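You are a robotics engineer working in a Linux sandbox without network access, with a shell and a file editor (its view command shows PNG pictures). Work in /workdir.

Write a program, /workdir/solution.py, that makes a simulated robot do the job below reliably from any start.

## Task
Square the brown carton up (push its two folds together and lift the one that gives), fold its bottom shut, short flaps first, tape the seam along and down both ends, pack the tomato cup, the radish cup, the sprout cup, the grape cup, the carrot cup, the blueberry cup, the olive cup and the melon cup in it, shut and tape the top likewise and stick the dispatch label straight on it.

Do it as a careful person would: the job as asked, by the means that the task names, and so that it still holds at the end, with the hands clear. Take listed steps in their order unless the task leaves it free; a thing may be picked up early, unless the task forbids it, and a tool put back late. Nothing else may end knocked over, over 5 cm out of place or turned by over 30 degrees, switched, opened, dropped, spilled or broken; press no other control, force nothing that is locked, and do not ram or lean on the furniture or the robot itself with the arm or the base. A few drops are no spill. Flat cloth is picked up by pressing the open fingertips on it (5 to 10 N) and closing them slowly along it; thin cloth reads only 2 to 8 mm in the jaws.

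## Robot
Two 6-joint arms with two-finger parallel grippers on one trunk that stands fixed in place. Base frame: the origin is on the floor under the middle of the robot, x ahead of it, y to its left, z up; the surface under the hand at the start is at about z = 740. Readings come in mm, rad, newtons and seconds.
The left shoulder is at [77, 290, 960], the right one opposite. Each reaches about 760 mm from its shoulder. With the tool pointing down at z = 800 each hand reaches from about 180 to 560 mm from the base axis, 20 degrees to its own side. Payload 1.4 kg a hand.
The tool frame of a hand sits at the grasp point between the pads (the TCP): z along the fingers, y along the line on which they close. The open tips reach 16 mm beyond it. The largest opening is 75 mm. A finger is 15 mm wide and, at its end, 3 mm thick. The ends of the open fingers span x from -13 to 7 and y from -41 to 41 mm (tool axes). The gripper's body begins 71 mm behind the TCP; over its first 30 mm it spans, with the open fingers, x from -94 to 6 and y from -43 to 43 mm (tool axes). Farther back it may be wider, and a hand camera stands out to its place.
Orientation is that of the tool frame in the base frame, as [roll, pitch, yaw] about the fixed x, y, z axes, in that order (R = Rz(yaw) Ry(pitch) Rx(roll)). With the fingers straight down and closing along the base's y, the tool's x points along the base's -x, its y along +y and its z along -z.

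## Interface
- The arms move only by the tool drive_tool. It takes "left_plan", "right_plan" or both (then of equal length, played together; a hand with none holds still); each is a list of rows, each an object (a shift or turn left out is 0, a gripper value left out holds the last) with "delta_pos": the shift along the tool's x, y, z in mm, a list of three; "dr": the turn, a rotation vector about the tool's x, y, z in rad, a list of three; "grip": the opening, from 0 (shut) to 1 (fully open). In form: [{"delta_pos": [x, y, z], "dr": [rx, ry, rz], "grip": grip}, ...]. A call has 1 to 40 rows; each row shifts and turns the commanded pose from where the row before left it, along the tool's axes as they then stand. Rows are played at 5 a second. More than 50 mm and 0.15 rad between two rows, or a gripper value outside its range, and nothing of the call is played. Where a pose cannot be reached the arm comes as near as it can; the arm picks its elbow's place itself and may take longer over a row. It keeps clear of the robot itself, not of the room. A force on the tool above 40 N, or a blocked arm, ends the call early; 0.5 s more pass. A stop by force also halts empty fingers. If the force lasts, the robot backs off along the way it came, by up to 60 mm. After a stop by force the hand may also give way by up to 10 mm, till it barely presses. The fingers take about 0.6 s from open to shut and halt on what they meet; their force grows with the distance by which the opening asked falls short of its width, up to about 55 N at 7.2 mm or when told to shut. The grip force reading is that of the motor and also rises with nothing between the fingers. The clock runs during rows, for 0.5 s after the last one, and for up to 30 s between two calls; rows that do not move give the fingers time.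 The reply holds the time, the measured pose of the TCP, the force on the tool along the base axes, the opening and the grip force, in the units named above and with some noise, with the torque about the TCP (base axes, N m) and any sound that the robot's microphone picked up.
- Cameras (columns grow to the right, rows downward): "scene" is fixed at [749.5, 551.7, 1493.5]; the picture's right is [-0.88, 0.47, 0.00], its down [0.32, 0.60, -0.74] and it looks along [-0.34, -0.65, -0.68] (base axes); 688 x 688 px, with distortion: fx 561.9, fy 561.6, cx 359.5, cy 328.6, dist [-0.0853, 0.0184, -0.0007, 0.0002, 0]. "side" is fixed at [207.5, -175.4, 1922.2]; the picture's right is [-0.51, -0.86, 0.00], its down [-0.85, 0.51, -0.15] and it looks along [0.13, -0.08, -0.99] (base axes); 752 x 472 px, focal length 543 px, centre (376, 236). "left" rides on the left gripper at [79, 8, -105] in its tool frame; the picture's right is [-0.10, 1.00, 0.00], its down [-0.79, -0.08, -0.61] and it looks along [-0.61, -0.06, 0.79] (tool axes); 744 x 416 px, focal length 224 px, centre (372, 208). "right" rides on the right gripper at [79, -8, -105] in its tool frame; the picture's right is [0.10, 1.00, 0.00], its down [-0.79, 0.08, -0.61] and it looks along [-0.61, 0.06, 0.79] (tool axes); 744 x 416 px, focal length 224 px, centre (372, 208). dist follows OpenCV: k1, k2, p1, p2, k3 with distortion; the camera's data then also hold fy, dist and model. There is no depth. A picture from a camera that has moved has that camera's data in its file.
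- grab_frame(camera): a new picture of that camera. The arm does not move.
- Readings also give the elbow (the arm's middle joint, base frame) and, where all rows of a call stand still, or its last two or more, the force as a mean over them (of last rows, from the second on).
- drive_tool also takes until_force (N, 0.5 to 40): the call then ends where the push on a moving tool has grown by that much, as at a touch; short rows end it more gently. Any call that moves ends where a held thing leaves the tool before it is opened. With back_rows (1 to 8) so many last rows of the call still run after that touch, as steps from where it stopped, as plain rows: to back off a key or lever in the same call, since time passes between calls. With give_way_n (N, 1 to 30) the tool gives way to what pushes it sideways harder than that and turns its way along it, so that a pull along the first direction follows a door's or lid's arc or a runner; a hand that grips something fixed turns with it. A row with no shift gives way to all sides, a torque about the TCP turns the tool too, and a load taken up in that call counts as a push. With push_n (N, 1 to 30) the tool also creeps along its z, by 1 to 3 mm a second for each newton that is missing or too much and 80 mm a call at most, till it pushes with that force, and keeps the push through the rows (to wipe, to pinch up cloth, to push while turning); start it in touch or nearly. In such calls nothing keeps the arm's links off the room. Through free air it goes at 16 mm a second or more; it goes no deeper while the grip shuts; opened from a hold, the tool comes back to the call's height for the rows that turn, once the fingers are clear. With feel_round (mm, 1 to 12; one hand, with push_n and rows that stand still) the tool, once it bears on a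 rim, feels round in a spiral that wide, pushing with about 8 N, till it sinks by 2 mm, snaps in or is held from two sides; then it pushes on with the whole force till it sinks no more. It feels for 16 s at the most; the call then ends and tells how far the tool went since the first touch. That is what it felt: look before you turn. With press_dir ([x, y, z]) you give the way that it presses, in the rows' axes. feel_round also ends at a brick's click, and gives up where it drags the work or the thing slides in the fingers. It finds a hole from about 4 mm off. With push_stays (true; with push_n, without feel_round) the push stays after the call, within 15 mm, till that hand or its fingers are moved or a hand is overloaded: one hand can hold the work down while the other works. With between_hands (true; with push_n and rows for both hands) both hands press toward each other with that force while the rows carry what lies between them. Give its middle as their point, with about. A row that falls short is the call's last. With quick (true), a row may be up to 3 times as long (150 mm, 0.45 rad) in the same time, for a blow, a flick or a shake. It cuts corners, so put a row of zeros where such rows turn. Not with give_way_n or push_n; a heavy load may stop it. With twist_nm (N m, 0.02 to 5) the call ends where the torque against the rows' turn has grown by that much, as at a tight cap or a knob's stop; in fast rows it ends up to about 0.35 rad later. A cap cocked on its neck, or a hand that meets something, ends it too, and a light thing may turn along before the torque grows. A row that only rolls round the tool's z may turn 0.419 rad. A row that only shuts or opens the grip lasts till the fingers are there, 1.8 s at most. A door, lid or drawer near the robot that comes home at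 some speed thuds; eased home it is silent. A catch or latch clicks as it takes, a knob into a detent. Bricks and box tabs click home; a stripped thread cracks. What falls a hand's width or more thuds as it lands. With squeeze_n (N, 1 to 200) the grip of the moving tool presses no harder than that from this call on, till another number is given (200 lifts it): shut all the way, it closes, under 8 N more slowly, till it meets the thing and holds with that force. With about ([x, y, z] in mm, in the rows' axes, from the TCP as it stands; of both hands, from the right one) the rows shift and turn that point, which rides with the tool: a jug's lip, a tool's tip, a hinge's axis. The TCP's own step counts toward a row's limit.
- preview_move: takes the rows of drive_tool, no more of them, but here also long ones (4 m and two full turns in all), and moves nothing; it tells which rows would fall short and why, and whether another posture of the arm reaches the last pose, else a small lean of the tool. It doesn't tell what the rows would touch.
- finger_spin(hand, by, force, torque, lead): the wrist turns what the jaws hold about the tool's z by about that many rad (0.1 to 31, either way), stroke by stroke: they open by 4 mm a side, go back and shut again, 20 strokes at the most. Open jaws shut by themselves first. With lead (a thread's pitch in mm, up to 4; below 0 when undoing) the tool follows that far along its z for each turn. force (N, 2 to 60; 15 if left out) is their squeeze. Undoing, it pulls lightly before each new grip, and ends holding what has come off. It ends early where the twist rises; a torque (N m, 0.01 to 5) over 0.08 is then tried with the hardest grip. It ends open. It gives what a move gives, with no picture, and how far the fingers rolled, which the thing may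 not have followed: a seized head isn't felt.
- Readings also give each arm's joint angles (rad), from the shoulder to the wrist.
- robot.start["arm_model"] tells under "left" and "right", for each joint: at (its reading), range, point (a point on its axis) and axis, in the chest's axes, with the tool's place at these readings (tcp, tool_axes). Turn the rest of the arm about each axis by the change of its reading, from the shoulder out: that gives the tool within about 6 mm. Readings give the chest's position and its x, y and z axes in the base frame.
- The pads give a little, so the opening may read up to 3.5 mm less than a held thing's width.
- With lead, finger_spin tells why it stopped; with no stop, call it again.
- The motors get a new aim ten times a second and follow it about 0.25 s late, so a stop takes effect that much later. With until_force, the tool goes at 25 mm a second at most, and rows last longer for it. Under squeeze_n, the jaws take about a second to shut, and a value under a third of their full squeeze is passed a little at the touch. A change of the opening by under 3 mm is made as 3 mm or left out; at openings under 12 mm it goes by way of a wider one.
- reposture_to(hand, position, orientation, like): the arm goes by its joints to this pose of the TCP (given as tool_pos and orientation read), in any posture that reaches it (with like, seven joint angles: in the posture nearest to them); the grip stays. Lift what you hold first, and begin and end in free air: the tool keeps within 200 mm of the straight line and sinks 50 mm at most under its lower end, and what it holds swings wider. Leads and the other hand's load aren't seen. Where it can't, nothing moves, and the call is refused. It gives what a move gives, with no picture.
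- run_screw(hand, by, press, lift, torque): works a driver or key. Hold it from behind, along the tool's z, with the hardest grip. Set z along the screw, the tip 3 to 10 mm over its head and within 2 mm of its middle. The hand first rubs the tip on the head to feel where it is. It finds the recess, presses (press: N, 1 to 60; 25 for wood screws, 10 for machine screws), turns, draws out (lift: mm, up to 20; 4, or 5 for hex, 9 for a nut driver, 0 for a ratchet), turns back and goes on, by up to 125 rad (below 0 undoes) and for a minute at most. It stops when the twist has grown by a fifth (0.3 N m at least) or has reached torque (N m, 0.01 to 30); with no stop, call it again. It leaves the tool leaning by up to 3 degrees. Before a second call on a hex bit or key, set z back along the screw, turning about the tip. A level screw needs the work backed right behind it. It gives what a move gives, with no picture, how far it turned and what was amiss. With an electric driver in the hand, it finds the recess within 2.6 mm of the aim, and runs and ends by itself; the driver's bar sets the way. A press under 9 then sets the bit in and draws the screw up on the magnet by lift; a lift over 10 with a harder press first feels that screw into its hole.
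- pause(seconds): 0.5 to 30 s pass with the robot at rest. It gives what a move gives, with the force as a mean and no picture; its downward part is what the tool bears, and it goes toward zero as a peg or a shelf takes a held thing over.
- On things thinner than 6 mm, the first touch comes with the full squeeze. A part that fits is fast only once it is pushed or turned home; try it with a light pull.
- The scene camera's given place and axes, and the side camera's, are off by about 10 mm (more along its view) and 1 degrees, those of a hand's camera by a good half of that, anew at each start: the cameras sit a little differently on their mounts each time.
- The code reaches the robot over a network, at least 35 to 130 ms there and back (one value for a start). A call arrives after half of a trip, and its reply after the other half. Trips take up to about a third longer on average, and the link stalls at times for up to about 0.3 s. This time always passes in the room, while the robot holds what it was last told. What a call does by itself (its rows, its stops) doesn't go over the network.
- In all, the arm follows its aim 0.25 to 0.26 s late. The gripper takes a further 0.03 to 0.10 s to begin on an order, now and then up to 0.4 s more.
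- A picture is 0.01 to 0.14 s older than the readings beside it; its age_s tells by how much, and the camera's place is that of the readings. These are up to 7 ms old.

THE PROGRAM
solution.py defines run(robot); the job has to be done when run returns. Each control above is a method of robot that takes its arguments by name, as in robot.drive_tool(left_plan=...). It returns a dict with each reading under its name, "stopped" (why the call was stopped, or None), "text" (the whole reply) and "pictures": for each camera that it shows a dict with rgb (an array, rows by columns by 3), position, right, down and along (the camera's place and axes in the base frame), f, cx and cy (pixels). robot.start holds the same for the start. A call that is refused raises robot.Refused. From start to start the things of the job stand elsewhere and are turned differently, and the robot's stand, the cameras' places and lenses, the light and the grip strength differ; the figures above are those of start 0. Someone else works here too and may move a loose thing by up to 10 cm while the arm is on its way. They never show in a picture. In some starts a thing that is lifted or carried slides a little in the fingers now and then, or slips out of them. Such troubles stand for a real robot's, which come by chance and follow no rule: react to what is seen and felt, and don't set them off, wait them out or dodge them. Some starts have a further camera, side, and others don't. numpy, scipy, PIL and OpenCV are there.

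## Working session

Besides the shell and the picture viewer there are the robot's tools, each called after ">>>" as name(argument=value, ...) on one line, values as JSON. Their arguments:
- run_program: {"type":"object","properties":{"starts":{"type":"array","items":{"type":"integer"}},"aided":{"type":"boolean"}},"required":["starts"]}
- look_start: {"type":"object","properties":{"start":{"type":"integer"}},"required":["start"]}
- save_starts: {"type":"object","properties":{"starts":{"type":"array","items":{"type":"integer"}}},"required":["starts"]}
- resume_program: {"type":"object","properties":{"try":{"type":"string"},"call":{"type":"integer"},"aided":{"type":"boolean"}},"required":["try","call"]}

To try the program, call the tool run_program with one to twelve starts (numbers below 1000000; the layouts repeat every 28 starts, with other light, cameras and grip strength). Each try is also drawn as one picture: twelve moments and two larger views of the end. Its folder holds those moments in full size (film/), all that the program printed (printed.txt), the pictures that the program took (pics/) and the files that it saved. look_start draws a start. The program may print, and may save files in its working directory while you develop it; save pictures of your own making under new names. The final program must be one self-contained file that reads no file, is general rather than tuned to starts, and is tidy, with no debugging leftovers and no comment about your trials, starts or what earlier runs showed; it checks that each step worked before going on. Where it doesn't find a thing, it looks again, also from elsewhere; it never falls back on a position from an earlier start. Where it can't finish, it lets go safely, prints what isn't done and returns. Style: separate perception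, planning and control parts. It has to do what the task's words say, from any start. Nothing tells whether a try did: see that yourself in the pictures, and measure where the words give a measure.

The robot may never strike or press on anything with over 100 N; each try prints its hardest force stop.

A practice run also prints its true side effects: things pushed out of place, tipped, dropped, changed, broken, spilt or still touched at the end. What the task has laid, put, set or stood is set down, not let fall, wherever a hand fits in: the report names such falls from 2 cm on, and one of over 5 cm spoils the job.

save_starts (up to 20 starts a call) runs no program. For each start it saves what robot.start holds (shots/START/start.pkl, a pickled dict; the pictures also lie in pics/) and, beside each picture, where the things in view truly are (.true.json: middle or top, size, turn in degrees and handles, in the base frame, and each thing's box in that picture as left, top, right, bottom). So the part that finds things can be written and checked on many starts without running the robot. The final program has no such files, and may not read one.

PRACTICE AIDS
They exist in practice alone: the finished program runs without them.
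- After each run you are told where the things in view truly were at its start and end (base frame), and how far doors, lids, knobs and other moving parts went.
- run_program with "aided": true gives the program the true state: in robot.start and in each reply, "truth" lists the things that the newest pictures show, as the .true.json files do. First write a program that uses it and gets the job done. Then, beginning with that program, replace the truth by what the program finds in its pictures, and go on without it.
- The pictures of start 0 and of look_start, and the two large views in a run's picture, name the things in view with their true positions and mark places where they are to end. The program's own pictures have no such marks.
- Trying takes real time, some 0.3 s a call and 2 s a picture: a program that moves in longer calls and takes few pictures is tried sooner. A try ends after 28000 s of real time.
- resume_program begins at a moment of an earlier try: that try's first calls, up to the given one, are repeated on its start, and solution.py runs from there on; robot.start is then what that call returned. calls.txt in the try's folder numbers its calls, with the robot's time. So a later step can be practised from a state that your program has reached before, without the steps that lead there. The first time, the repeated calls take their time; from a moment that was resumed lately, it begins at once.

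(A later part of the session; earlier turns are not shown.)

```bash
cd /workdir; cat src/60_arms.py src/70_job.py src/80_job.py
```

```text
# ================================================================= control

def between(start, poses, step, swing):
    """Evenly spaced poses from the start through the given ones."""
    out = []
    for goal in poses:
        far, angle = gap(start, goal)
        count = max(1, math.ceil(far / step - 1e-6), math.ceil(angle / swing - 1e-6))
        out += [blend(start, goal, (k + 1) / count) for k in range(count)]
        start = goal
    return out


class Arms:
    """Both arms and the cameras. All poses that go in and out are true ones, in the base frame."""

    def __init__(self, robot, world):
        self.robot, self.world, self.state = robot, world, robot.start
        self.nominal = {hand: Kinematics(robot.start, hand) for hand in HANDS}
        self.calibration = Calibration(self.nominal)
        self.command = {hand: self.reading(hand) for hand in HANDS}
        self.aim, self.heard = {}, ""
        self.load = dict.fromkeys(HANDS, NO_LOAD)
        self.recalibrated()

    @property
    def kin(self):
        return self.calibration.kin

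    def recalibrated(self):
        self.aim = {hand: self.true_pose(hand, self.command[hand]) for hand in HANDS}

    def reading(self, hand):
        R = Rotation.from_euler("xyz", self.state[hand + "_orientation"]).as_matrix()
        return pose(R, self.state[hand + "_tool_pos"])

    def motor_angles(self, hand, reading):
        q, rough = self.nominal[hand].inverse(reading), np.array(self.state[hand + "_joint angles"])[Kinematics.USED]
        return rough if q is None or norm(q - rough) > 2.5 else q

    def load_on(self, hand, q):
        """The torques that the held thing's weight puts on the joints."""
        kin, load = self.nominal[hand], self.load[hand]
        return kin.torques(q, -Z * load.weight, apply(kin.forward(q), load.centre)) if load.weight else np.zeros(6)

    def sag(self, hand, q):
        return self.kin[hand].flex * (self.nominal[hand].weight_on(q) + self.load_on(hand, q))

    def bent_joints(self, hand, reading):
        q = self.motor_angles(hand, reading)
        return q + self.sag(hand, q)

    def true_pose(self, hand, reading):
        return self.kin[hand].forward(self.bent_joints(hand, reading))

    def to_command(self, hand, T):
        q = self.kin[hand].inverse(T)
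        if q is None:
            return self.command[hand] @ inv(self.aim[hand]) @ T
        return self.nominal[hand].forward(q - self.sag(hand, q) - self.load_on(hand, q) / Kinematics.STIFFNESS)

    def joints(self, hand):
        return self.bent_joints(hand, self.reading(hand))

    def read(self, hand):
        return self.true_pose(hand, self.reading(hand))

    def force(self, hand):
        return np.array(self.state[hand + "_ft_force"], float)

    def opening(self, hand):
        return float(self.state[hand + "_opening"])

    def tool_balls(self, hand, opening=None):
        return np.vstack([hand_balls(hand, self.opening(hand) if opening is None else opening), self.load[hand].balls])

    def balls(self, hand):
        return arm_balls(self.kin[hand], self.joints(hand), self.tool_balls(hand))

    def room(self, hand):
        """All that this hand has to keep clear of, with the other arm where it is now."""
        return Room(self.world.groups(), self.balls(OTHER[hand]))

    def look(self, camera):
        """A new picture, or None where the robot lacks that camera."""
        if camera not in self.robot.start["pictures"]:
            return None
        reply = self.robot.grab_frame(camera=camera)
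        self.state = {**self.state, **reply}
        view = View(camera, reply["pictures"][camera])
        if camera in HANDS:
            view.joints = self.motor_angles(camera, self.reading(camera))
            view.torques = self.nominal[camera].weight_on(view.joints) + self.load_on(camera, view.joints)
            view.mount = inv(self.reading(camera)) @ view.given
        view.T = self.calibration.camera_pose(view)
        balls = np.vstack([self.balls(hand) for hand in HANDS])
        view.robot = balls[np.linalg.norm(balls[:, :3] - view.eye, axis=1) > 50]
        return view

    def pause(self, seconds):
        self.state = {**self.state, **self.robot.pause(seconds=seconds)}

    def rows_to(self, hand, T):
        command = self.to_command(hand, T)
        step = inv(self.command[hand]) @ command
        far, angle = gap(np.eye(4), step)
        step = blend(np.eye(4), step, min(1.0, 49 / max(far, 1), 0.148 / max(angle, 0.01)))
        self.aim[hand], self.command[hand] = T, self.command[hand] @ step
        return {"delta_pos": step[:3, 3].tolist(), "dr": rotvec_of(step[:3, :3]).tolist()}

    def play(self, paths, grips=None, **options):
        """Plays poses, one a row, for one hand or both. Gives None, or why the move ended early."""
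        count, self.heard = max(len(path) for path in paths.values()), ""
        for first in range(0, count, 40):
            plans = {}
            for hand, path in paths.items():
                rows = [self.rows_to(hand, path[min(k, len(path) - 1)]) for k in range(first, min(first + 40, count))]
                if grips and grips.get(hand) is not None:
                    rows[0]["grip"] = min(1.0, max(0.0, grips[hand] / FULL_OPENING))
                plans[hand + "_plan"] = rows
            self.state = self.robot.drive_tool(**plans, **options)
            self.heard += " ".join(line for line in self.state["text"].split("\n") if line.startswith("heard"))
            why = self.state["stopped"] or ("out of reach" if "out of reach" in self.state["text"] else None)
            if why:
                self.resync(*paths)
                return why
        return None

    def resync(self, *hands):
        """After a stop, the robot's command is where its tool stands."""
        for hand in hands:
            self.command[hand], self.aim[hand] = self.reading(hand), self.read(hand)

    def move(self, hand, *poses, step=25.0, swing=0.11, grip=None, **options):
        return self.play({hand: between(self.aim[hand], poses, step, swing)}, {hand: grip}, **options)

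    def both(self, pairs, step=25.0, swing=0.11, grips=None, **options):
        """Moves both hands in step through pairs of poses (left, right)."""
        paths, last = {hand: [] for hand in HANDS}, [self.aim[hand] for hand in HANDS]
        for pair in pairs:
            count = max(len(between(a, [b], step, swing)) for a, b in zip(last, pair))
            for hand, a, b in zip(HANDS, last, pair):
                paths[hand] += [blend(a, b, (k + 1) / count) for k in range(count)]
            last = pair
        return self.play(paths, grips, **options)

    def grip(self, hand, opening, rows=1, **options):
        return self.play({hand: [self.aim[hand]] * rows}, {hand: opening}, **options)

    def let_go(self, hand, opening):
        self.load[hand] = NO_LOAD
        self.move(hand, self.aim[hand])
        self.grip(hand, opening, 2)

    def park(self, hand):
        """Takes an arm to its own side, out of the way of the other and of the cameras."""
        head = 75 * SIDE[hand]
        place = down(flat(self.kin[hand].base) + heading(head) * 270 + Z * 985, head, 12)
        if gap(self.aim[hand], place)[0] > 20:
            self.travel(hand, place)

    def settle(self, hand, goal, point=TIP, within=1.5, tries=3):
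        """Makes up for the arm's friction and sag, till a point of the free hand is where the goal has it."""
        for _ in range(tries):
            miss = apply(goal, point) - apply(self.read(hand), point)
            if norm(miss) < within or norm(miss) > 25:
                break
            self.move(hand, shifted(self.aim[hand], 0.85 * miss))

    def travel(self, hand, goal, grip=None, room=None, pace=1.0):
        """Goes to a pose by a clear way; the fingers go to the given opening (mm) meanwhile."""
        kin = self.kin[hand]
        target = kin.inverse(goal)
        if kin.margin(target) < 0:
            raise Trouble("a pose is out of the %s arm's reach" % hand)
        balls = self.tool_balls(hand, max(self.opening(hand), grip or 0))
        room = room or self.room(hand)
        if room.clearance(arm_balls(kin, target, balls)) < 0:
            raise Trouble("something is in the %s arm's way" % hand)
        for attempt in range(3):
            start = kin.inverse(self.aim[hand])
            start = self.joints(hand) if start is None else start
            way = PathPlanner(kin, room, balls, attempt).plan(start, target)
            if way is None:
                break
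            rows, last, before = [], self.aim[hand], self.aim[hand]
            for a, b in zip(way, way[1:]):
                for s in np.linspace(0, 1, 2 + int(np.abs(b - a).max() / 0.012))[1:]:
                    T = kin.forward(a + (b - a) * s)
                    far, angle = gap(last, T)
                    if far > 36 * pace or angle > 0.125:
                        rows.append(before)
                        last = before
                    before = T
            rows = [self.aim[hand]] + between(self.aim[hand], rows + [goal], 44, 0.14)
            why = self.play({hand: rows[1:]}, {hand: grip})
            misses = [far + 200 * angle for far, angle in (gap(self.read(hand), T) for T in rows)]
            if why is None and misses[-1] < 35:
                return
            self.resync(hand)
            at = int(np.argmin(misses))
            self.move(hand, *rows[max(0, at - 4):max(1, at)][::-1])
            room = room.plus(**{"hitch %d" % attempt: [drum(pose(None, rows[min(at + 1, len(rows) - 1)][:3, 3]), 5, 5)]})
        raise Trouble("no clear way for the %s arm" % hand)


# ======================================================== control: looking

class Eyes:
    """Takes the cameras to where they see a thing, and keeps the world up to date."""

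    def __init__(self, arms):
        self.arms, self.world = arms, arms.world

    def fixed_views(self):
        return [view for view in map(self.arms.look, ("scene", "side")) if view]

    def hand_view(self, hand, points, eye):
        arms = self.arms
        for seed in (1, 2):
            try:
                arms.travel(hand, plan_view(arms.kin[hand], hand, arms.room(hand), arms.tool_balls(hand), points, eye,
                                            arms.joints(hand), seed))
                break
            except Trouble:
                continue
        return arms.look(hand)

    def view_from_side(self, hand, points, distance):
        middle = np.mean(points, axis=0)
        return self.hand_view(hand, points, middle + unit([-0.3, 0.55 * SIDE[hand], 0.78]) * distance)

    def calibrate(self):
        arms, calibration = self.arms, self.arms.calibration
        self.world.leaflet = [box(pose(None, [880, 0, 860]), [260, 900, 150])]
        for hand in HANDS:
            arms.park(hand)
        for view in self.fixed_views():
            calibration.add(view)
        for hand in HANDS:
            done = []
            for side, count in ((1, 3), (1, 6), (-1, 3)):
                self.world.cups = {name: p - Z * CUP_HEIGHT for name, p in calibration.lids.items()}
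                lids = np.array([p for p in calibration.lids.values() if (p[1] > -130) == (side > 0)])
                if len(lids) == 0 or (hand, side) == ("left", -1):
                    continue
                stops = plan_survey(arms.kin[hand], hand, arms.room(hand), arms.tool_balls(hand), lids, count, done, len(done))
                while stops:
                    q = stops.pop(int(np.argmin(np.linalg.norm(np.array(stops) - arms.joints(hand), axis=1))))
                    arms.travel(hand, arms.kin[hand].forward(q))
                    calibration.add(arms.look(hand))
                    done.append(q)
                calibration.solve()
                arms.recalibrated()
            arms.park(hand)
        calibration.refine()
        arms.recalibrated()
        self.world.cups = {name: p - Z * CUP_HEIGHT for name, p in calibration.lids.items()}

    def survey(self):
        self.calibrate()
        world, views = self.world, self.arms.calibration.views
        world.carton, world.gun, world.label = find_flat_carton(views), find_gun(views), find_label(views)
        world.leaflet = find_leaflet(views, world)
        world.outline_table()

    def carton(self, *hands):
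        points = corners(self.world.carton.shapes())
        views = [self.view_from_side(hand, points[::5], 400) for hand in hands]
        self.world.carton = fit_carton(views + self.fixed_views(), self.world.carton)
        return self.world.carton

    def gun(self):
        view = self.view_from_side("right", apply(self.world.gun, GUN_BALLS[:, :3]), 330)
        self.world.gun = find_gun([view], self.world.gun)
        return self.world.gun

    def note_cups(self, view, *names):
        """Takes from a picture the places of the named cups on the table, and of others that have been moved."""
        cups, found = self.world.cups, find_lids(view)
        for name, lid in found.items():
            if name in cups and name not in self.world.packed and (name in names or norm(flat(lid - cups[name])) > 5):
                cups[name] = lid - Z * CUP_HEIGHT
        return found

    def cup(self, hand, name):
        lid = self.world.cups[name] + Z * CUP_HEIGHT
        eye = lid + unit(flat(self.arms.kin[hand].base - lid)) * 130 + Z * 250
        self.note_cups(self.hand_view(hand, lid, eye), name)
        return self.world.cups[name]

    def contents(self, hand):
        """Looks into the carton from above. Gives the names of the cups that stand in it."""
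        world, floor = self.world, apply(self.world.carton.T, Z * FLOOR)
        view = self.hand_view(hand, apply(world.carton.T, [[x, y, 60] for x in (-110, 110) for y in (-70, 70)]), floor + Z * 400)
        world.carton = fit_carton([view] + self.fixed_views(), world.carton)
        inside = []
        for name, lid in find_lids(view, floor[2] + CUP_HEIGHT).items():
            if (np.abs(apply(inv(world.carton.T), lid))[:2] < [HALF_LENGTH, HALF_WIDTH]).all():
                world.cups[name] = lid - Z * CUP_HEIGHT
                inside.append(name)
        return inside


# ================================================================= the job

class Job:
    def __init__(self, robot):
        self.world = World()
        self.arms = Arms(robot, self.world)
        self.eyes = Eyes(self.arms)
        self.handling, self.folding = Handling(self.arms, self.eyes), Folding(self.arms, self.eyes)
        self.taping = Taping(self.arms, self.eyes)
        self.site = self.gun_home = self.gun_rest = None

    def survey(self):
        self.eyes.survey()
        self.site = plan_site(self.world)

    def make_room(self):
        """Lays the tape gun ready, and clears the cups from where the carton and the hands will be."""
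        arms, world = self.arms, self.world
        plan = Squaring(world.carton, self.site)
        tubes = [plan.carton(skew, plan.slide) for skew in (30, 90, 150)]
        standing = box(self.site, [HALF_LENGTH + 45, HALF_WIDTH + 70, 150])
        shapes = [standing] + [shape for carton in (world.carton, *tubes) for shape in carton.shapes()]
        tips = [plan.beside_folds(3), plan.rise(60, 9), plan.rise(105, 6), (plan.tip(plan.slide - 30, 20, 40), plan.beside_folds(3)[1])]
        hands = np.vstack([placed(T, hand_balls(hand, 0)) for pair in tips for hand, T in zip(HANDS, pair)])
        self.gun_home = self.eyes.gun()
        keep_out = shapes + [box(T, [60, 22, 10]) for T in [shifted(plan.beside_folds(3)[1], Z * 15)]]
        self.gun_rest, _ = plan_gun_rest(arms.kin["right"], world, Room(world.groups()).without("gun"), keep_out)
        self.handling.take_gun(CARRY_GRIP)
        self.handling.leave_gun(self.gun_rest, CARRY_GRIP)
        self.handling.clear(np.vstack([hands, filling(shapes)]), np.zeros((0, 4)))

    def square_up(self):
        plan = Squaring(self.eyes.carton(*HANDS), self.site)
        self.folding.pop(plan)
        self.folding.bend_past_square(Squaring(self.eyes.carton("right"), self.site))

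    def stand_up(self):
        self.eyes.carton(*HANDS)
        self.folding.stand_up(self.site)

    def fold_bottom(self):
        self.eyes.carton(*HANDS)
        self.folding.crease_short_flaps()
        self.eyes.carton(*HANDS)
        self.arms.park("right")
        self.folding.shut_long_flaps()

    def tape1(self):
        self.eyes.carton("right")
        self.handling.take_gun(TAPING_GRIP)
        self.taping.start_strip()
        self.taping.run_along()

    def tape2(self):
        self.taping.brace()
        self.taping.end_strip()

    def tape3(self):
        self.taping.cut()
        self.arms.park("left")
        self.handling.leave_gun(self.gun_rest, TAPING_GRIP)

    def lay_down(self):
        self.eyes.carton(*HANDS)
        self.folding.lay_down(self.site @ pose(turn(X, -90), Y * 40))

    def turn_up(self):
        self.eyes.carton(*HANDS)
        self.folding.stand_up(shifted(self.site, Y * 55 - X * 10))

    def pack(self):
        world = self.world
        for hand in HANDS:
            self.arms.park(hand)
        self.eyes.contents("left")
        for name, slot in zip(LID_COLOURS, SLOTS):
            if name not in world.packed:
                self.handling.pack(name, slot)
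                self.arms.park("right")
                inside = self.eyes.contents("left")
                print("  ", len(inside), name in inside, apply(inv(world.carton.T), world.cups[name]).round())
                checkpoint(self, "turn_up")
```

```bash
cd /workdir; cat src/54_carton_moves.py src/74_carton_work.py
```

```text
# ========================================== planning: squaring and turning the carton

class Squaring:
    """The hands' poses, and their pushes, that open the flat carton into a tube and bend it past square."""

    def __init__(self, carton, site):
        self.along, self.toward = unit(flat(carton.T[:3, 0])), unit(flat(carton.T[:3, 2]))
        self.fold = flat(carton.T[:3, 3]) + Z * TABLE - self.along * (HALF_LENGTH + HALF_WIDTH * cosd(carton.skew))
        self.slide = float(np.clip((site[:3, 3] - self.fold) @ self.along - HALF_LENGTH, 0, 170))

    def tip(self, distance, height, tilt):
        """Shut fingers with their end at a distance from the left fold; they tilt to point toward the right."""
        R = axes_zx(self.along * sind(tilt) - Z * cosd(tilt), self.toward)
        return tool_at(self.fold + self.along * distance + Z * height, R, TIP)

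    def beside_folds(self, height):
        return self.tip(-13, height, 5), self.tip(435, height, -5)

    def pop(self):
        """Both tips and the force between them, while the right fold is pushed in and lifted."""
        return [(self.tip(-3 + inward, 3, 8), self.tip(423 - 1.3 * inward, height, -8), force)
                for inward, height, force in ((0, 3, 5), (6, 10, 15), (6, 15, 28), (6, 45, 28))]

    def rise(self, skew, force):
        """Both tips and their force with the right wall pushed up to this angle."""
        shift = self.slide * np.interp(skew, [30, 45, 90], [0, 0.12, 1]) if force else self.slide
        radius, pressing = 170 if skew < 35 and force else 158, skew < 50 and force
        tilt = np.interp(skew, [30, 45, 60, 75, 90, 105], [8, 10, 20, 25, 35, 40]) if force else 40
        return (self.tip(shift, 3 if pressing else 12, tilt),
                self.tip(shift + 250 + radius * cosd(skew), radius * sind(skew), -15 if force else -12 - skew / 4), force)

    def finger_on_wall(self, skew, radius, tilt):
        """The open right hand with its lower finger's end on the right wall, and that point."""
        place = self.fold + self.along * (250 + radius * cosd(skew)) + Z * radius * sind(skew)
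        R = axes_zx(-self.along * sind(tilt) - Z * cosd(tilt), self.toward) @ turn(Y, -20)
        return tool_at(place, R, TIP - Y * FULL_OPENING / 2 * np.sign(R[2, 1])), place

    def cradle(self, skew):
        """The open right hand astride the upper right edge."""
        tilt = min(45.0, (180 - skew) * 0.45)
        return self.finger_on_wall(skew, 170 - FULL_OPENING * sind(tilt) / sind(skew), tilt)

    def carton(self, skew, shift=0.0):
        return lying_carton(self.fold + self.along * shift, self.along, skew)


def carry_path(carton, goal, count, lift):
    """The carton's poses from where it stands to the goal, clear of the table."""
    path = [carton.but(blend(carton.T, goal, k / count)).set_down().T for k in range(count + 1)]
    return [path[0]] + [shifted(T, Z * lift) for T in path] + [path[-1]]


def flap_grip(carton, along, slant, bend, flip, depth=26.0):
    """In the carton's frame: the pads on both faces of the far flap, the fingers coming over its edge."""
    R = axes_zy(-Z * cosd(slant) + X * sind(slant), Y * flip)
    return carton.but(np.eye(4)).flap("far", bend) @ pose(R, [along, 0, FLAP - depth])


def plan_stand_up(kin, hand, carton, room, goal):
    """The tool poses by which one hand, holding the lying carton's uppermost flap, stands it up at the goal."""
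    body, balls = Room(carton.but(np.eye(4)).groups()), hand_balls(hand, 30)

    def grips(p, flip, path):
        bends = np.interp(np.linspace(0, 1, len(path)), [0.35, 0.85], p[2:]) + carton.upper["far"]
        return [flap_grip(carton, p[0], p[1], bend, flip) for bend in bends]

    def trouble(p, flip, path=carry_path(carton, goal, 4, 10)):
        local = grips(p, flip, path)
        values = [strain(kin, T @ grip, room, balls)[0] for T, grip in zip(path, local)]
        for T, grip in ((path[0], local[0]), (path[-1], local[-1])):
            gaps = body.gaps(placed(grip, balls))
            gaps[body.names.index("far flap"), FINGERS] = 99
            values += [1 - gaps.min() / 16, strain(kin, backed(T @ grip, 50), room, balls)[0]]
        strained = max(0, abs(p[0]) - 75) / 10 + max(0, abs(p[1]) - 50) / 10 + max(0, np.abs(p[2:]).max() - 15) / 5
        return max(values) + 0.2 * np.mean(values) + abs(p[0]) / 300 + np.abs(p[2:]).sum() / 150 + strained

    seeds = [(along, slant, -10, 10) for along in (-60, 0, 60) for slant in (-45, -25, 0, 25, 45)]
    value, flip, p = min((value, flip, tuple(p)) for flip in (1, -1)
                         for p, value in [minimise(lambda p: trouble(p, flip), seeds, (15, 10, 8, 8), rounds=12)])
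    path = carry_path(carton, goal, 6, 10)
    return value, [T @ grip for T, grip in zip(path, grips(np.array(p), flip, path))]


class Touch:
    """A hand's pose on the work: the place where it touches, the way in which it pushes, and its opening."""

    def __init__(self, T, place, push, opening):
        self.T, self.place, self.push, self.opening = T, place, push, opening

    def pressing(self, kin, force):
        return kin.loaded(self.T, self.push * force, self.place)

    def off(self, distance):
        return shifted(self.T, -self.push * distance)


def end_pinch(C, hand, pivot, way, lean):
    """The shut fingers' end on the hand's own end wall, on a line through the pivot. They lean from the wall's normal
    toward the far side, or by `way` degrees below it."""
    inward = unit(flat(C[:3, 0])) * SIDE[hand]
    aside = cross(Z, inward) * SIDE[hand] * cosd(way) - Z * sind(way)
    place = apply(C, pivot) - inward * (HALF_LENGTH + BOARD)
    R = axes_zx(inward * cosd(lean) + aside * sind(lean), -aside)
    return Touch(tool_at(place, R, TIP), place, inward, 0.0)


def plan_lay_down(kins, carton, room, goal):
    """The touches by which both hands lift the standing carton beside its middle, so that it swings over between
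    their tips, and lay it at the goal."""
    last = carton.but(goal).set_down().T
    tilted = [last @ about([0, HALF_WIDTH + BOARD, -HALF_HEIGHT - FLAP], X, angle) for angle in (45, 30, 15, 0)]
    path = [carton.T, shifted(carton.T, Z * 35), shifted(tilted[0], Z * 8), *tilted]

    def touches(p):
        return [[end_pinch(C, hand, [0, *p[:2]], *p[2 + 2 * k:4 + 2 * k]) for k, hand in enumerate(HANDS)] for C in path]

    def trouble(p):
        stations, values = touches(p), []
        for k, hand in enumerate(HANDS):
            first, top, end = (stations[n][k] for n in (0, 2, -1))
            values.append(max(strain(kins[hand], T, room, hand_balls(hand, 0))[0]
                              for T in (first.off(30), first.T, top.T, end.T, end.off(30))))
        beyond = np.maximum(0, np.abs(p - [-50, 0, 45, 20, 45, 20]) - [12, 24, 90, 5, 90, 5]).sum()
        return max(values) + 0.3 * min(values) + beyond / 4 + (p[0] + p[1]) / 130

    seeds = [(-45, up, left, 23, right, 23) for up in (0, 20) for left in (25, 45, 65) for right in (45, 70)]
    return touches(minimise(trouble, seeds, (5, 8, 10, 2, 10, 2), rounds=16)[0])


# ==================================================== planning: folding the flaps

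HOOK_KEYS = np.array([[0, 35, 11, 0, 56, 20], [45, 35, 11, 0, 56, 20], [60, 36, 8, 25, 44, 16], [90, 36, 0, 80, 14, 4],
                      [120, 28, 0, 90, 14, 0], [155, 16, 0, 90, 14, 0]], float)


def hook(carton, hand, angle, off=0.0, radius=63.0):
    """The pad of the outer finger on the short flap at the hand's own end."""
    lean, tilt, roll, opening, aside = (np.interp(angle, HOOK_KEYS[:, 0], column) for column in HOOK_KEYS.T[1:])
    inward, away = -carton.wall(hand)[0][:3, 1], carton.T[:3, 1]
    fingers = (inward * sind(lean) - Z * cosd(lean)) * cosd(tilt) + away * sind(tilt)
    R = axes_zx(fingers, -away * cosd(roll) - inward * sind(roll))
    F = carton.flap(hand, angle)
    place = apply(F, [-aside, BOARD / 2 + off, radius])
    return Touch(tool_at(place, R, vec(0, SIDE[hand] * opening / 2, 15)), place, -F[:3, 1], opening)


LONG_FLAP_KEYS = {"near": [(0, 16, 3), (8, 16, 8), (20, 15, 10), (35, 12, 9), (50, 8, 8), (65, 2, 8), (78, -4, 8), (90, -6, 10)],
                  "far": [(0, 18, 3), (8, 18, 8), (20, 17, 10), (35, 15, 9), (50, 12, 8), (65, 7, 11), (78, 3, 15), (90, 0, 18)]}


def flat_press(carton, side, angle, slope, up=0.0, along=-65.0, opening=34.0):
    """The back of the left hand's lower finger on a long flap's edge, sloping toward the way of folding."""
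    push = -Z * cosd(slope) - carton.wall(side)[0][:3, 1] * sind(slope)
    way = heading(bearing(carton.T[:3, 0]) + 52)
    R = axes_zy(unit(way - push * (way @ push)) * cosd(18) + push * sind(18), -push)
    place = apply(carton.flap(side, angle), [0, BOARD / 2, FLAP]) + carton.T[:3, 0] * along + Z * up
    return Touch(tool_at(place, R, vec(-13.5, -opening / 2 - 17, -26)), place, push, opening)


def plan_site(world):
    """Where the carton stands to be folded and taped: on the table, as near as may be to where the arms work best."""
    def site(p):
        return pose(turn(Z, p[2]), [p[0], p[1], TABLE + HALF_HEIGHT + FLAP])

    def cost(p):
        feet = apply(site(p), [[x * HALF_LENGTH, y * HALF_WIDTH, 0] for x in (-1, 1) for y in (-1, 1)])
        return norm((p - best) * [1, 0.6, 3]) + 10 * max(0, world.overhang(feet) - 10)

    best = vec(400, -80, -90)
    own = vec(*world.carton.T[:2, 3], bearing(world.carton.T[:3, 0]))
    return site(minimise(cost, [best, own], (25, 25, 6), rounds=30)[0])


# ================================================= control: shaping the carton

class Folding:
    """Squares the carton up, turns it, and folds its flaps."""

    def __init__(self, arms, eyes):
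        self.arms, self.eyes, self.world = arms, eyes, arms.world

    def squeeze(self, plan, stations, step):
        """Takes both tips through the stations, pushing toward each other."""
        pairs = [[self.arms.kin[hand].loaded(T, plan.along * SIDE[hand] * force, apply(T, TIP)) for hand, T in zip(HANDS, tips)]
                 for *tips, force in stations]
        for pair in pairs:
            self.arms.both([pair], step=step)

    def pop(self, plan):
        arms = self.arms
        for hand, T in zip(HANDS, plan.beside_folds(90)):
            arms.travel(hand, T, grip=0)
        arms.both([plan.beside_folds(22)])
        for hand, T in zip(HANDS, plan.beside_folds(22)):
            arms.settle(hand, T)
        arms.both([[shifted(arms.aim[hand], -Z * 19) for hand in HANDS]], step=10)
        self.squeeze(plan, plan.pop(), 5)
        self.squeeze(plan, [plan.rise(*key) for key in ((30, 12), (45, 10), (60, 9), (75, 8), (90, 7), (105, 6))], 12)
        self.squeeze(plan, [plan.rise(skew, 0) for skew in (80, 55, 30)], 14)
        off = shifted(arms.aim["right"], plan.along * 40)
        arms.move("right", off, shifted(off, plan.along * 10 + Z * 50))
        self.world.carton = plan.carton(42, plan.slide)

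    def bend_past_square(self, plan):
        """With the left tip as a stop, raises the right wall; then presses the tube over from above."""
        arms, kin, along = self.arms, self.arms.kin["right"], plan.along
        start = self.world.carton.skew

        def lean_on(touch, ahead, downward):
            T, place = touch
            arms.move("right", kin.loaded(T, -along * ahead - Z * downward, place), step=10)

        arms.travel("right", shifted(plan.finger_on_wall(start, 170, 50)[0], along * 40 + Z * 30), grip=FULL_OPENING)
        arms.move("right", plan.finger_on_wall(start, 145, 50)[0], step=15)
        for skew in (55, 70):
            lean_on(plan.finger_on_wall(max(skew, start), 130, 48), 2, 0)
        lean_on(plan.cradle(85), 2, 2)
        lean_on(plan.cradle(97), 2, 10)
        arms.move("left", plan.tip(-30, 20, 40), plan.tip(-60, 90, 40), plan.tip(-190, 200, 20))
        for skew, force in ((110, 8), (125, 5), (138, 5)):
            lean_on(plan.cradle(skew), 1.5, force)
        arms.pause(8)
        last = plan.cradle(85)[0]
        arms.move("right", *[plan.cradle(skew)[0] for skew in (125, 110, 95)],
                  *[shifted(last, (Z + along) * off) for off in (30, 70)], step=15)
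        self.world.carton = plan.carton(86)

    def stand_up(self, goal):
        """Takes the lying carton by its uppermost flap and stands it at the goal."""
        arms, carton = self.arms, self.world.carton
        room = Room(self.world.groups()).without(*carton.groups())
        plans = {hand: plan_stand_up(arms.kin[hand], hand, carton, room, goal) for hand in HANDS}
        hand = min(HANDS, key=lambda hand: plans[hand][0])
        poses = plans[hand][1]
        arms.park(OTHER[hand])
        arms.travel(hand, backed(poses[0], 60), grip=55)
        arms.move(hand, poses[0], step=12)
        arms.grip(hand, 0, 2, squeeze_n=200)
        if not 1.2 < arms.opening(hand) < 6:
            raise Trouble("the carton's flap is not in the fingers")
        arms.move(hand, *poses[1:], step=15, swing=0.08)
        arms.let_go(hand, 50)
        self.world.carton = carton.but(goal).set_down()
        arms.move(hand, backed(poses[-1], 55), step=15)

    def lay_down(self, goal):
        """Takes the standing carton between both hands and lays it on its far wall."""
        arms, carton = self.arms, self.world.carton
        stations = plan_lay_down(arms.kin, carton, Room(self.world.groups()).without(*carton.groups()), goal)
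        for hand, touch in zip(HANDS, stations[0]):
            arms.travel(hand, touch.off(30), grip=0)
        arms.both([[touch.off(8) for touch in stations[0]]], step=12)
        pressed = [[touch.pressing(arms.kin[hand], 6) for hand, touch in zip(HANDS, touches)] for touches in stations]
        arms.both(pressed[:1], step=4)
        arms.both(pressed[1:], step=6)
        arms.both([[touch.off(distance) for touch in stations[-1]] for distance in (3, 30)], step=10)
        self.world.carton = carton.but(goal).set_down().turned_over()

    def press_through(self, stations, force):
        """Leads both hands through their touches, each pushing as hard as it takes to keep up."""
        arms, forces = self.arms, dict.fromkeys(HANDS, force)
        for k, touches in enumerate(stations):
            for _ in range(4):
                arms.both([[touch.pressing(arms.kin[hand], forces[hand] * (1 if k else 0.5)) for hand, touch in zip(HANDS, touches)]],
                          step=8, swing=0.08, grips={hand: touch.opening for hand, touch in zip(HANDS, touches)})
                lags = [0.0]
                for hand, touch in zip(HANDS, touches if k else []):
                    point = apply(inv(touch.T), touch.place)
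                    lags.append((touch.place - apply(arms.read(hand), point)) @ touch.push)
                    give = (apply(touch.pressing(arms.kin[hand], 1), point) - touch.place) @ touch.push
                    forces[hand] = float(np.clip(forces[hand] + 0.7 * lags[-1] / (give + 0.4), 2, 10))
                if max(lags) < 5:
                    break

    def hook_short_flaps(self, last):
        arms, carton = self.arms, self.world.carton
        for hand in HANDS:
            arms.travel(hand, hook(carton, hand, 0, 30, 70).T, grip=56)
        self.press_through([[hook(carton, hand, angle) for hand in HANDS] for angle in (*range(0, last, 15), last)], 5)

    def crease_short_flaps(self):
        """Bends both short flaps so far in that they stay about shut."""
        arms, carton = self.arms, self.world.carton
        self.hook_short_flaps(148)
        arms.pause(12)
        arms.both([[hook(carton, hand, angle).T for hand in HANDS] for angle in (135, 120, 105, 90)], step=15)
        arms.both([[shifted(hook(carton, hand, 90).T, Z * up - carton.T[:3, 0] * SIDE[hand] * out) for hand in HANDS]
                   for up, out in ((30, 10), (70, 70))])
        self.world.carton = carton.but(left=95, right=95, skew=90)

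    def press_long_flap(self, side):
        arms, carton, keys = self.arms, self.world.carton, LONG_FLAP_KEYS[side]
        arms.travel("left", flat_press(carton, side, 0, keys[0][1], 30).T, grip=34)
        for angle, slope, force in keys:
            touch = flat_press(carton, side, angle, slope, 8 if angle < 40 else 0)
            arms.move("left", touch.pressing(arms.kin["left"], force), step=8, swing=0.08)

    def shut_long_flaps(self):
        """Creases the near flap, folds the far one, and stays with the left hand on both."""
        arms, carton = self.arms, self.world.carton
        self.press_long_flap("near")
        arms.pause(6)
        arms.move("left", *[flat_press(carton, "near", *key).T for key in ((78, -4), (60, 0), (50, 3, 15), (50, 3, 70))], step=12)
        self.world.carton = carton.but(near=50)
        self.press_long_flap("far")
        arms.move("left", shifted(arms.aim["left"], -Z * 10), step=5)
        self.world.carton = carton.but(near=90, far=90)
```

```bash
cd /workdir; cat src/56_tape_moves.py src/76_taping.py; cat dev/truth.py dev/x4.py; cat dry.sh mk.sh
```

```text
# ======================================================== planning: the tape's way

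def tape_touch(carton, grip, face, s, slope, off=0.0):
    """The gun's roller on the carton: `s` mm down the right or left wall, at x = s on the top, or `s` degrees round
    an edge. The gun's handle leads, and rises from the level by `slope` degrees."""
    top, end = HALF_HEIGHT + BOARD / 2, HALF_LENGTH + BOARD
    spot, normal = {"right": (vec(end, 0, top - s), X), "right edge": (vec(end, 0, top), X * cosd(s) + Z * sind(s)),
                    "top": (vec(s, 0, top), Z), "left edge": (vec(-end, 0, top), Z * cosd(s) - X * sind(s)),
                    "left": (vec(-end, 0, top - s), -X)}[face]
    u, v = X * cosd(slope) - Z * sind(slope), X * sind(slope) + Z * cosd(slope)
    G = carton.T @ tool_at(spot + normal * (ROLLER_RADIUS + off), np.column_stack([u, v, cross(u, v)]), ROLLER)
    return Touch(G @ grip, apply(G, ROLLER), -carton.T[:3, :3] @ normal, None)


def plan_brace(kin, carton, room, others):
    """Where the left hand's shut fingers press on the top, well clear of the other arm's balls."""
    balls = hand_balls("left", 0)

    def brace(p):
        return tool_at(apply(carton.T, [p[3], p[4], HALF_HEIGHT + BOARD]), attitude(*p[:3]), TIP)

    def cost(p):
        value, arm = strain(kin, brace(p), room, balls, FINGER_ENDS, 12)
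        crowded = 0 if arm is None else 1 - ball_gap(arm, others) / 60
        return max(value, crowded) + max(0, abs(p[3]) - 105, abs(p[4]) - 70, 42 - abs(p[4])) / 10 + max(0, 65 - p[1]) / 40

    seeds = [(head, pitch, roll, x, y) for head in (-90, -45, 0) for pitch in (60, 85) for roll in (-60, 0, 60)
             for x in (-90, 0) for y in (60, -60)]
    p, value = minimise(cost, seeds, (15, 8, 20, 20, 10), rounds=20)
    return brace(p), value


# ======================================================= control: taping

class Taping:
    """Lays one strip up the right wall, along the seam and down the left wall, while the left hand holds the carton."""

    def __init__(self, arms, eyes):
        self.arms, self.eyes, self.world = arms, eyes, arms.world
        self.grip, self.bias = TAPING_GRIP, np.zeros(3)

    def aim(self, face, s, slope, force=0.0, off=0.0):
        touch = tape_touch(self.world.carton, self.grip, face, s, slope, off)
        return shifted(touch.pressing(self.arms.kin["right"], force), self.bias)

    def miss(self, face, s, slope, force=0.0, off=0.0):
        """What the roller lacks of a station."""
        roller = apply(self.arms.read("right") @ inv(self.grip), ROLLER)
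        return tape_touch(self.world.carton, self.grip, face, s, slope, off).place - roller

    def roll(self, *stations, step=5.0):
        """Takes the roller through the stations, and steers it back to the seam."""
        self.arms.move("right", *[self.aim(*station) for station in stations], step=step, swing=0.06)
        across = self.world.carton.T[:3, 1]
        self.bias += across * np.clip(0.6 * self.miss(*stations[-1]) @ across, -6, 6)

    def start_strip(self):
        self.bias = np.zeros(3)
        self.arms.travel("right", self.aim("right", 62, 115, 0, 30), pace=0.6)
        self.roll(("right", 70, 115, 0, 12), ("right", 70, 115, 0, 4), step=8)
        self.roll(("right", 70, 115, 6), step=8)
        self.roll(("right", 35, 115, 6))
        self.roll(("right", 3, 115, 6))
        self.roll(("right", -2, 115), step=6)
        self.roll(("right edge", 30, 115, 0, 6), ("top", 135, 115, 0, 8))
        self.roll(("top", 115, 115, 0, 6), ("top", 115, 115, 1))
        self.roll(("top", 113, 115, 8))
        self.roll(("top", 90, 105, 8))
        self.roll(("top", 60, 85, 9))

    def run_along(self):
        arms = self.arms
        lifted = shifted(arms.read("left"), Z * 15)
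        arms.move("left", lifted, shifted(lifted, Z * 35 - self.world.carton.T[:3, 0] * 150), step=12)
        arms.travel("left", down(vec(300, 520, 1000), 30), grip=0)
        for station in ((0, 65), (-50, 50), (-90, 35), (-115, 25)):
            self.roll(("top", *station, 9), step=6)

    def brace(self):
        arms, kin = self.arms, self.arms.kin["right"]
        poses = [arms.read("right")] + [self.aim("left", *key) for key in ((0, 25), (68, 25), (68, 45), (68, 62))]
        others = np.vstack([arm_balls(kin, kin.inverse(T), arms.tool_balls("right")) for T in poses])
        T, value = plan_brace(arms.kin["left"], self.world.carton, Room(self.world.groups()), others)
        arms.travel("left", shifted(T, Z * 25), grip=0)
        arms.move("left", T, arms.kin["left"].loaded(T, -Z * 25, apply(T, TIP)), step=6)

    def end_strip(self):
        self.roll(("top", -118, 25, 9), step=6)
        self.roll(("top", -122, 25, 0, 2), step=6)
        self.roll(("left edge", 45, 25, 0, 5), ("left", 5, 25, 0, 5))
        self.roll(("left", 10, 25, 1), ("left", 10, 25, 6))
        self.roll(("left", 40, 25, 6))
        self.roll(("left", 68, 25, 6))

    def cut(self):
        """Swings the gun off the wall till the tape parts."""
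        arms = self.arms
        self.roll(("left", 68, 28, 0, 10), step=8)
        arms.move("left", shifted(arms.read("left"), Z * 25), step=8)
        arms.travel("left", down(vec(300, 520, 1000), 30))
        for off, s, slope in ((50, 66, 55), (85, 64, 75), (110, 62, 86), (135, 55, 95)):
            self.roll(("left", s, slope, 0, off), step=12)
            if "snap" in arms.heard:
                break


# ------------------------------------------------------------- dev: perception by truth
DEV = {}
_look = Arms.look
def look_with_truth(self, camera):
    v = _look(self, camera)
    if v: v.truth = dict(self.robot.fresh)
    return v
Arms.look = look_with_truth


def seen(views):
    out = {}
    for v in views: out.update(getattr(v, "truth", {}))
    return out


def record(kind, views, belief, truth):
    spy = DEV["spy"]
    if spy.dry: return
    keep = []
    for v in views:
        w = copy.copy(v); w.rgb = np.clip(v.rgb, 0, 255).round().astype(np.uint8); keep.append(w)
    pickle.dump(pickle_free(dict(views=keep, belief=belief, truth=truth)), open("rec_%s_%03d.pkl" % (kind, spy.calls), "wb"))


def true_carton(t, belief):
    """The carton that fits the truth best; `belief` tells which way up it is."""
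    best = None
    for over in (0, 1):
        sides = dict(left="left", right="right", near="back" if over else "front", far="front" if over else "back")
        ends = ("top", "bottom") if over else ("bottom", "top")
        c0 = belief.but()
        for s, n in sides.items():
            for d, e in zip((c0.upper, c0.lower), ends):
                k = t.get("brown carton %s %s flap" % (n, e))
                if k: d[s] = k["now"]
        def model(x): return c0.but(pose(rot(np.radians(x[3:6])) @ c0.T[:3, :3], c0.T[:3, 3] + x[:3]), c0.skew + x[6])
        def res(x):
            c = model(x); out = [x * 0.02]
            for s, n in sides.items():
                k = t.get("brown carton" if n == "front" else "brown carton %s wall" % n)
                if k:
                    out.append(c.wall(s)[0][:3, 3] - k["centre"])
                    if n == "front": out.append([wrap(bearing(c.T[:3, 0]) - k["yaw"]) * 2])
                    else:
                        a = 180 - k["now"] if n == "back" else k["now"]; out.append([((180 - a if over else a) - c.skew) * 2])
                for up, e in zip((True, False), ends):
                    k = t.get("brown carton %s %s flap" % (n, e))
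                    if k: out.append(apply(c.flap(s, upper=up), Z * FLAP / 2) - k["centre"])
            return np.concatenate(out)
        r = least_squares(res, np.zeros(7), loss="soft_l1", f_scale=3)
        value = r.cost + norm(r.x[3:6]) / 2
        if best is None or value < best[0]: best = value, model(r.x)
    return best[1]


def show(c):
    R = c.T[:3, :3]
    return "at %s yaw %.0f pitch %.0f roll %.0f skew %.0f up %s low %s" % (c.T[:3, 3].round(), bearing(R[:, 0]), math.degrees(math.atan2(R[2, 1], R[2, 2])), math.degrees(math.asin(R[2, 0])), c.skew, [round(c.upper[s]) for s in SIDES], [round(c.lower[s]) for s in SIDES])


def peek(job, tag="", cams=("scene", "side")):
    """Prints the true carton."""
    if DEV["spy"].dry: return job.world.carton
    c = true_carton(seen([v for v in map(job.arms.look, cams) if v]), DEV.get("peeked") or job.world.carton); print("  ", tag, show(c)); DEV["peeked"] = c
    return c


def truth_flat_carton(views):
    t = {**DEV["spy"].truth, **seen(views)}; k = t.get("brown carton")
    if k is None:
        i = t["brown carton inside"]; k = dict(yaw=i["yaw"], centre=vec(*i["top"]) + heading(i["yaw"] + 90) * 42)
    ex = heading(k["yaw"])
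    return lying_carton(vec(*k["centre"][:2], TABLE) - ex * 125, ex, 2)


def truth_fit_carton(views, belief):
    if DEV["spy"].dry: return belief
    c = true_carton(seen(views), belief); record("carton", views, belief, c); print("   carton", show(c)); DEV["peeked"] = None
    return c


def truth_gun(views, guess=None):
    if DEV["spy"].dry and guess is not None: return guess
    t = {**DEV["spy"].truth, **seen(views)}
    if "red tape gun" not in t:
        print("   NO GUN IN TRUTH")
        if guess is not None: return guess
        c = truth_flat_carton(views); a = 45 if c.T[1, 3] > 250 else 0
        return pose(turn(Z, 10 + a), flat(c.T[:3, 3]) + turn(Z, a) @ vec(-70, -350, 769))
    k = t["red tape gun"]; G = pose(turn(Z, k["yaw"]), k["handles"][0])
    if guess is not None: record("gun", views, guess, G)
    return G


def truth_label(views, guess=None):
    k = {**DEV["spy"].truth, **seen(views)}["dispatch label"]
    return pose(turn(Z, k["yaw"]), k["centre"])


def truth_leaflet(views, world):
    c = world.carton.T[:3, 3]; way = heading(bearing(world.gun[:3, 0]) - 10)
    return [box(pose(turn(Z, bearing(way)) @ turn(Y, 30), flat(c) + way * 365 + Z * 870), [5, 230, 150])]


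def use_truth(*kinds):
    for kind in kinds: globals()[{"flat": "find_flat_carton", "carton": "fit_carton", "gun": "find_gun", "label": "find_label", "leaflet": "find_leaflet"}[kind]] = globals()[{"flat": "truth_flat_carton", "carton": "truth_fit_carton"}.get(kind, "truth_" + kind)]


def steps(robot, names):
    spy, job, last = begin(robot); DEV["spy"] = spy
    for name in names[names.index(last) + 1 if last in names else 0:]:
        getattr(job, name)(); checkpoint(job, name)
    return spy, job


def why(kin, T, room, tool_balls, skip=None):
    q = kin.inverse(T)
    if q is None: return "unreachable"
    b = arm_balls(kin, q, tool_balls); g = room.gaps(b)
    if skip is not None: g[:, skip] = 999
    s, k = np.unravel_index(g.argmin(), g.shape); m = np.minimum(q - kin.low, kin.high - q)
    other = "" if room.balls is None else " arm %.0f" % ball_gap(b, room.balls)
    return "j%d %.2f %s/b%d %.0f%s" % (m.argmin(), m.min(), room.names[s], k, g.min(), other)


def gun_true(t, guess):
    def G(p): return pose(rot(p[3:]) @ guess[:3, :3], guess[:3, 3] + p[:3])
    def res(p):
        g = G(p); u = g[:3, 0]
        return np.r_[g[:3, 3] - t['handles'][0], apply(g, [93.2, 17.5, 0]) - t['centre'], wrap(bearing(u) - t['yaw']) * min(1, norm(u[:2]) * 3 + 0.2),
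                     math.degrees(math.acos(g[2, 2])) - t['tilt'], p[3:] * 3]
    return G(least_squares(res, np.zeros(6), x_scale=[1, 1, 1, .01, .01, .01]).x)


def watch_tape(cams=("scene",)):
    _roll = Taping.roll
    def roll(self, *st, **k):
        _roll(self, *st, **k); heard = self.arms.heard
        if DEV["spy"].dry: return
        t = seen([v for v in map(self.arms.look, cams) if v]); G0 = self.arms.read("right") @ inv(self.grip); c = self.world.carton
        s = "   %-28s read %s" % (st[-1], apply(inv(c.T), apply(G0, ROLLER)).round())
        if "red tape gun" in t:
            G = gun_true(t["red tape gun"], G0); s += " true %s b%.0f" % (apply(inv(c.T), apply(G, ROLLER)).round(), math.degrees(math.atan2(-G[2, 0], G[2, 1])))
        k = true_carton(t, c); print(s, "c", (inv(c.T) @ k.T)[:2, 3].round(), round(bearing(k.T[:3, 0])), round(k.upper["near"]), round(k.upper["far"]), heard[7:12])
    Taping.roll = roll

def run(robot):
    use_truth("flat", "carton", "gun", "label", "leaflet")
    spy, job = steps(robot, ["lay_down", "turn_up", "pack"])
#!/bin/bash
# dry.sh RUN CALL [lines]: dry run, shows warnings and the verdict
cd /workdir; python3 dev/fake.py $1 $2 > tmp/dry.txt 2>&1; rc=$?
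grep -v "^$" tmp/dry.txt | grep "!!" | cut -c1-200 | head -5; tail -n ${3:-0} tmp/dry.txt | cut -c1-220
if [ $rc = 0 ]; then echo DRY OK; else grep -v '^ *[~^]*$' tmp/dry.txt | tail -n 6 | cut -c1-200; echo DRY FAIL; fi
#!/bin/bash
# usage: mk.sh exp.py  -> solution.py = src + harness + exp
cd /workdir; cat src/*.py dev/harness.py dev/truth.py "$@" > solution.py; python3 -m py_compile solution.py
```

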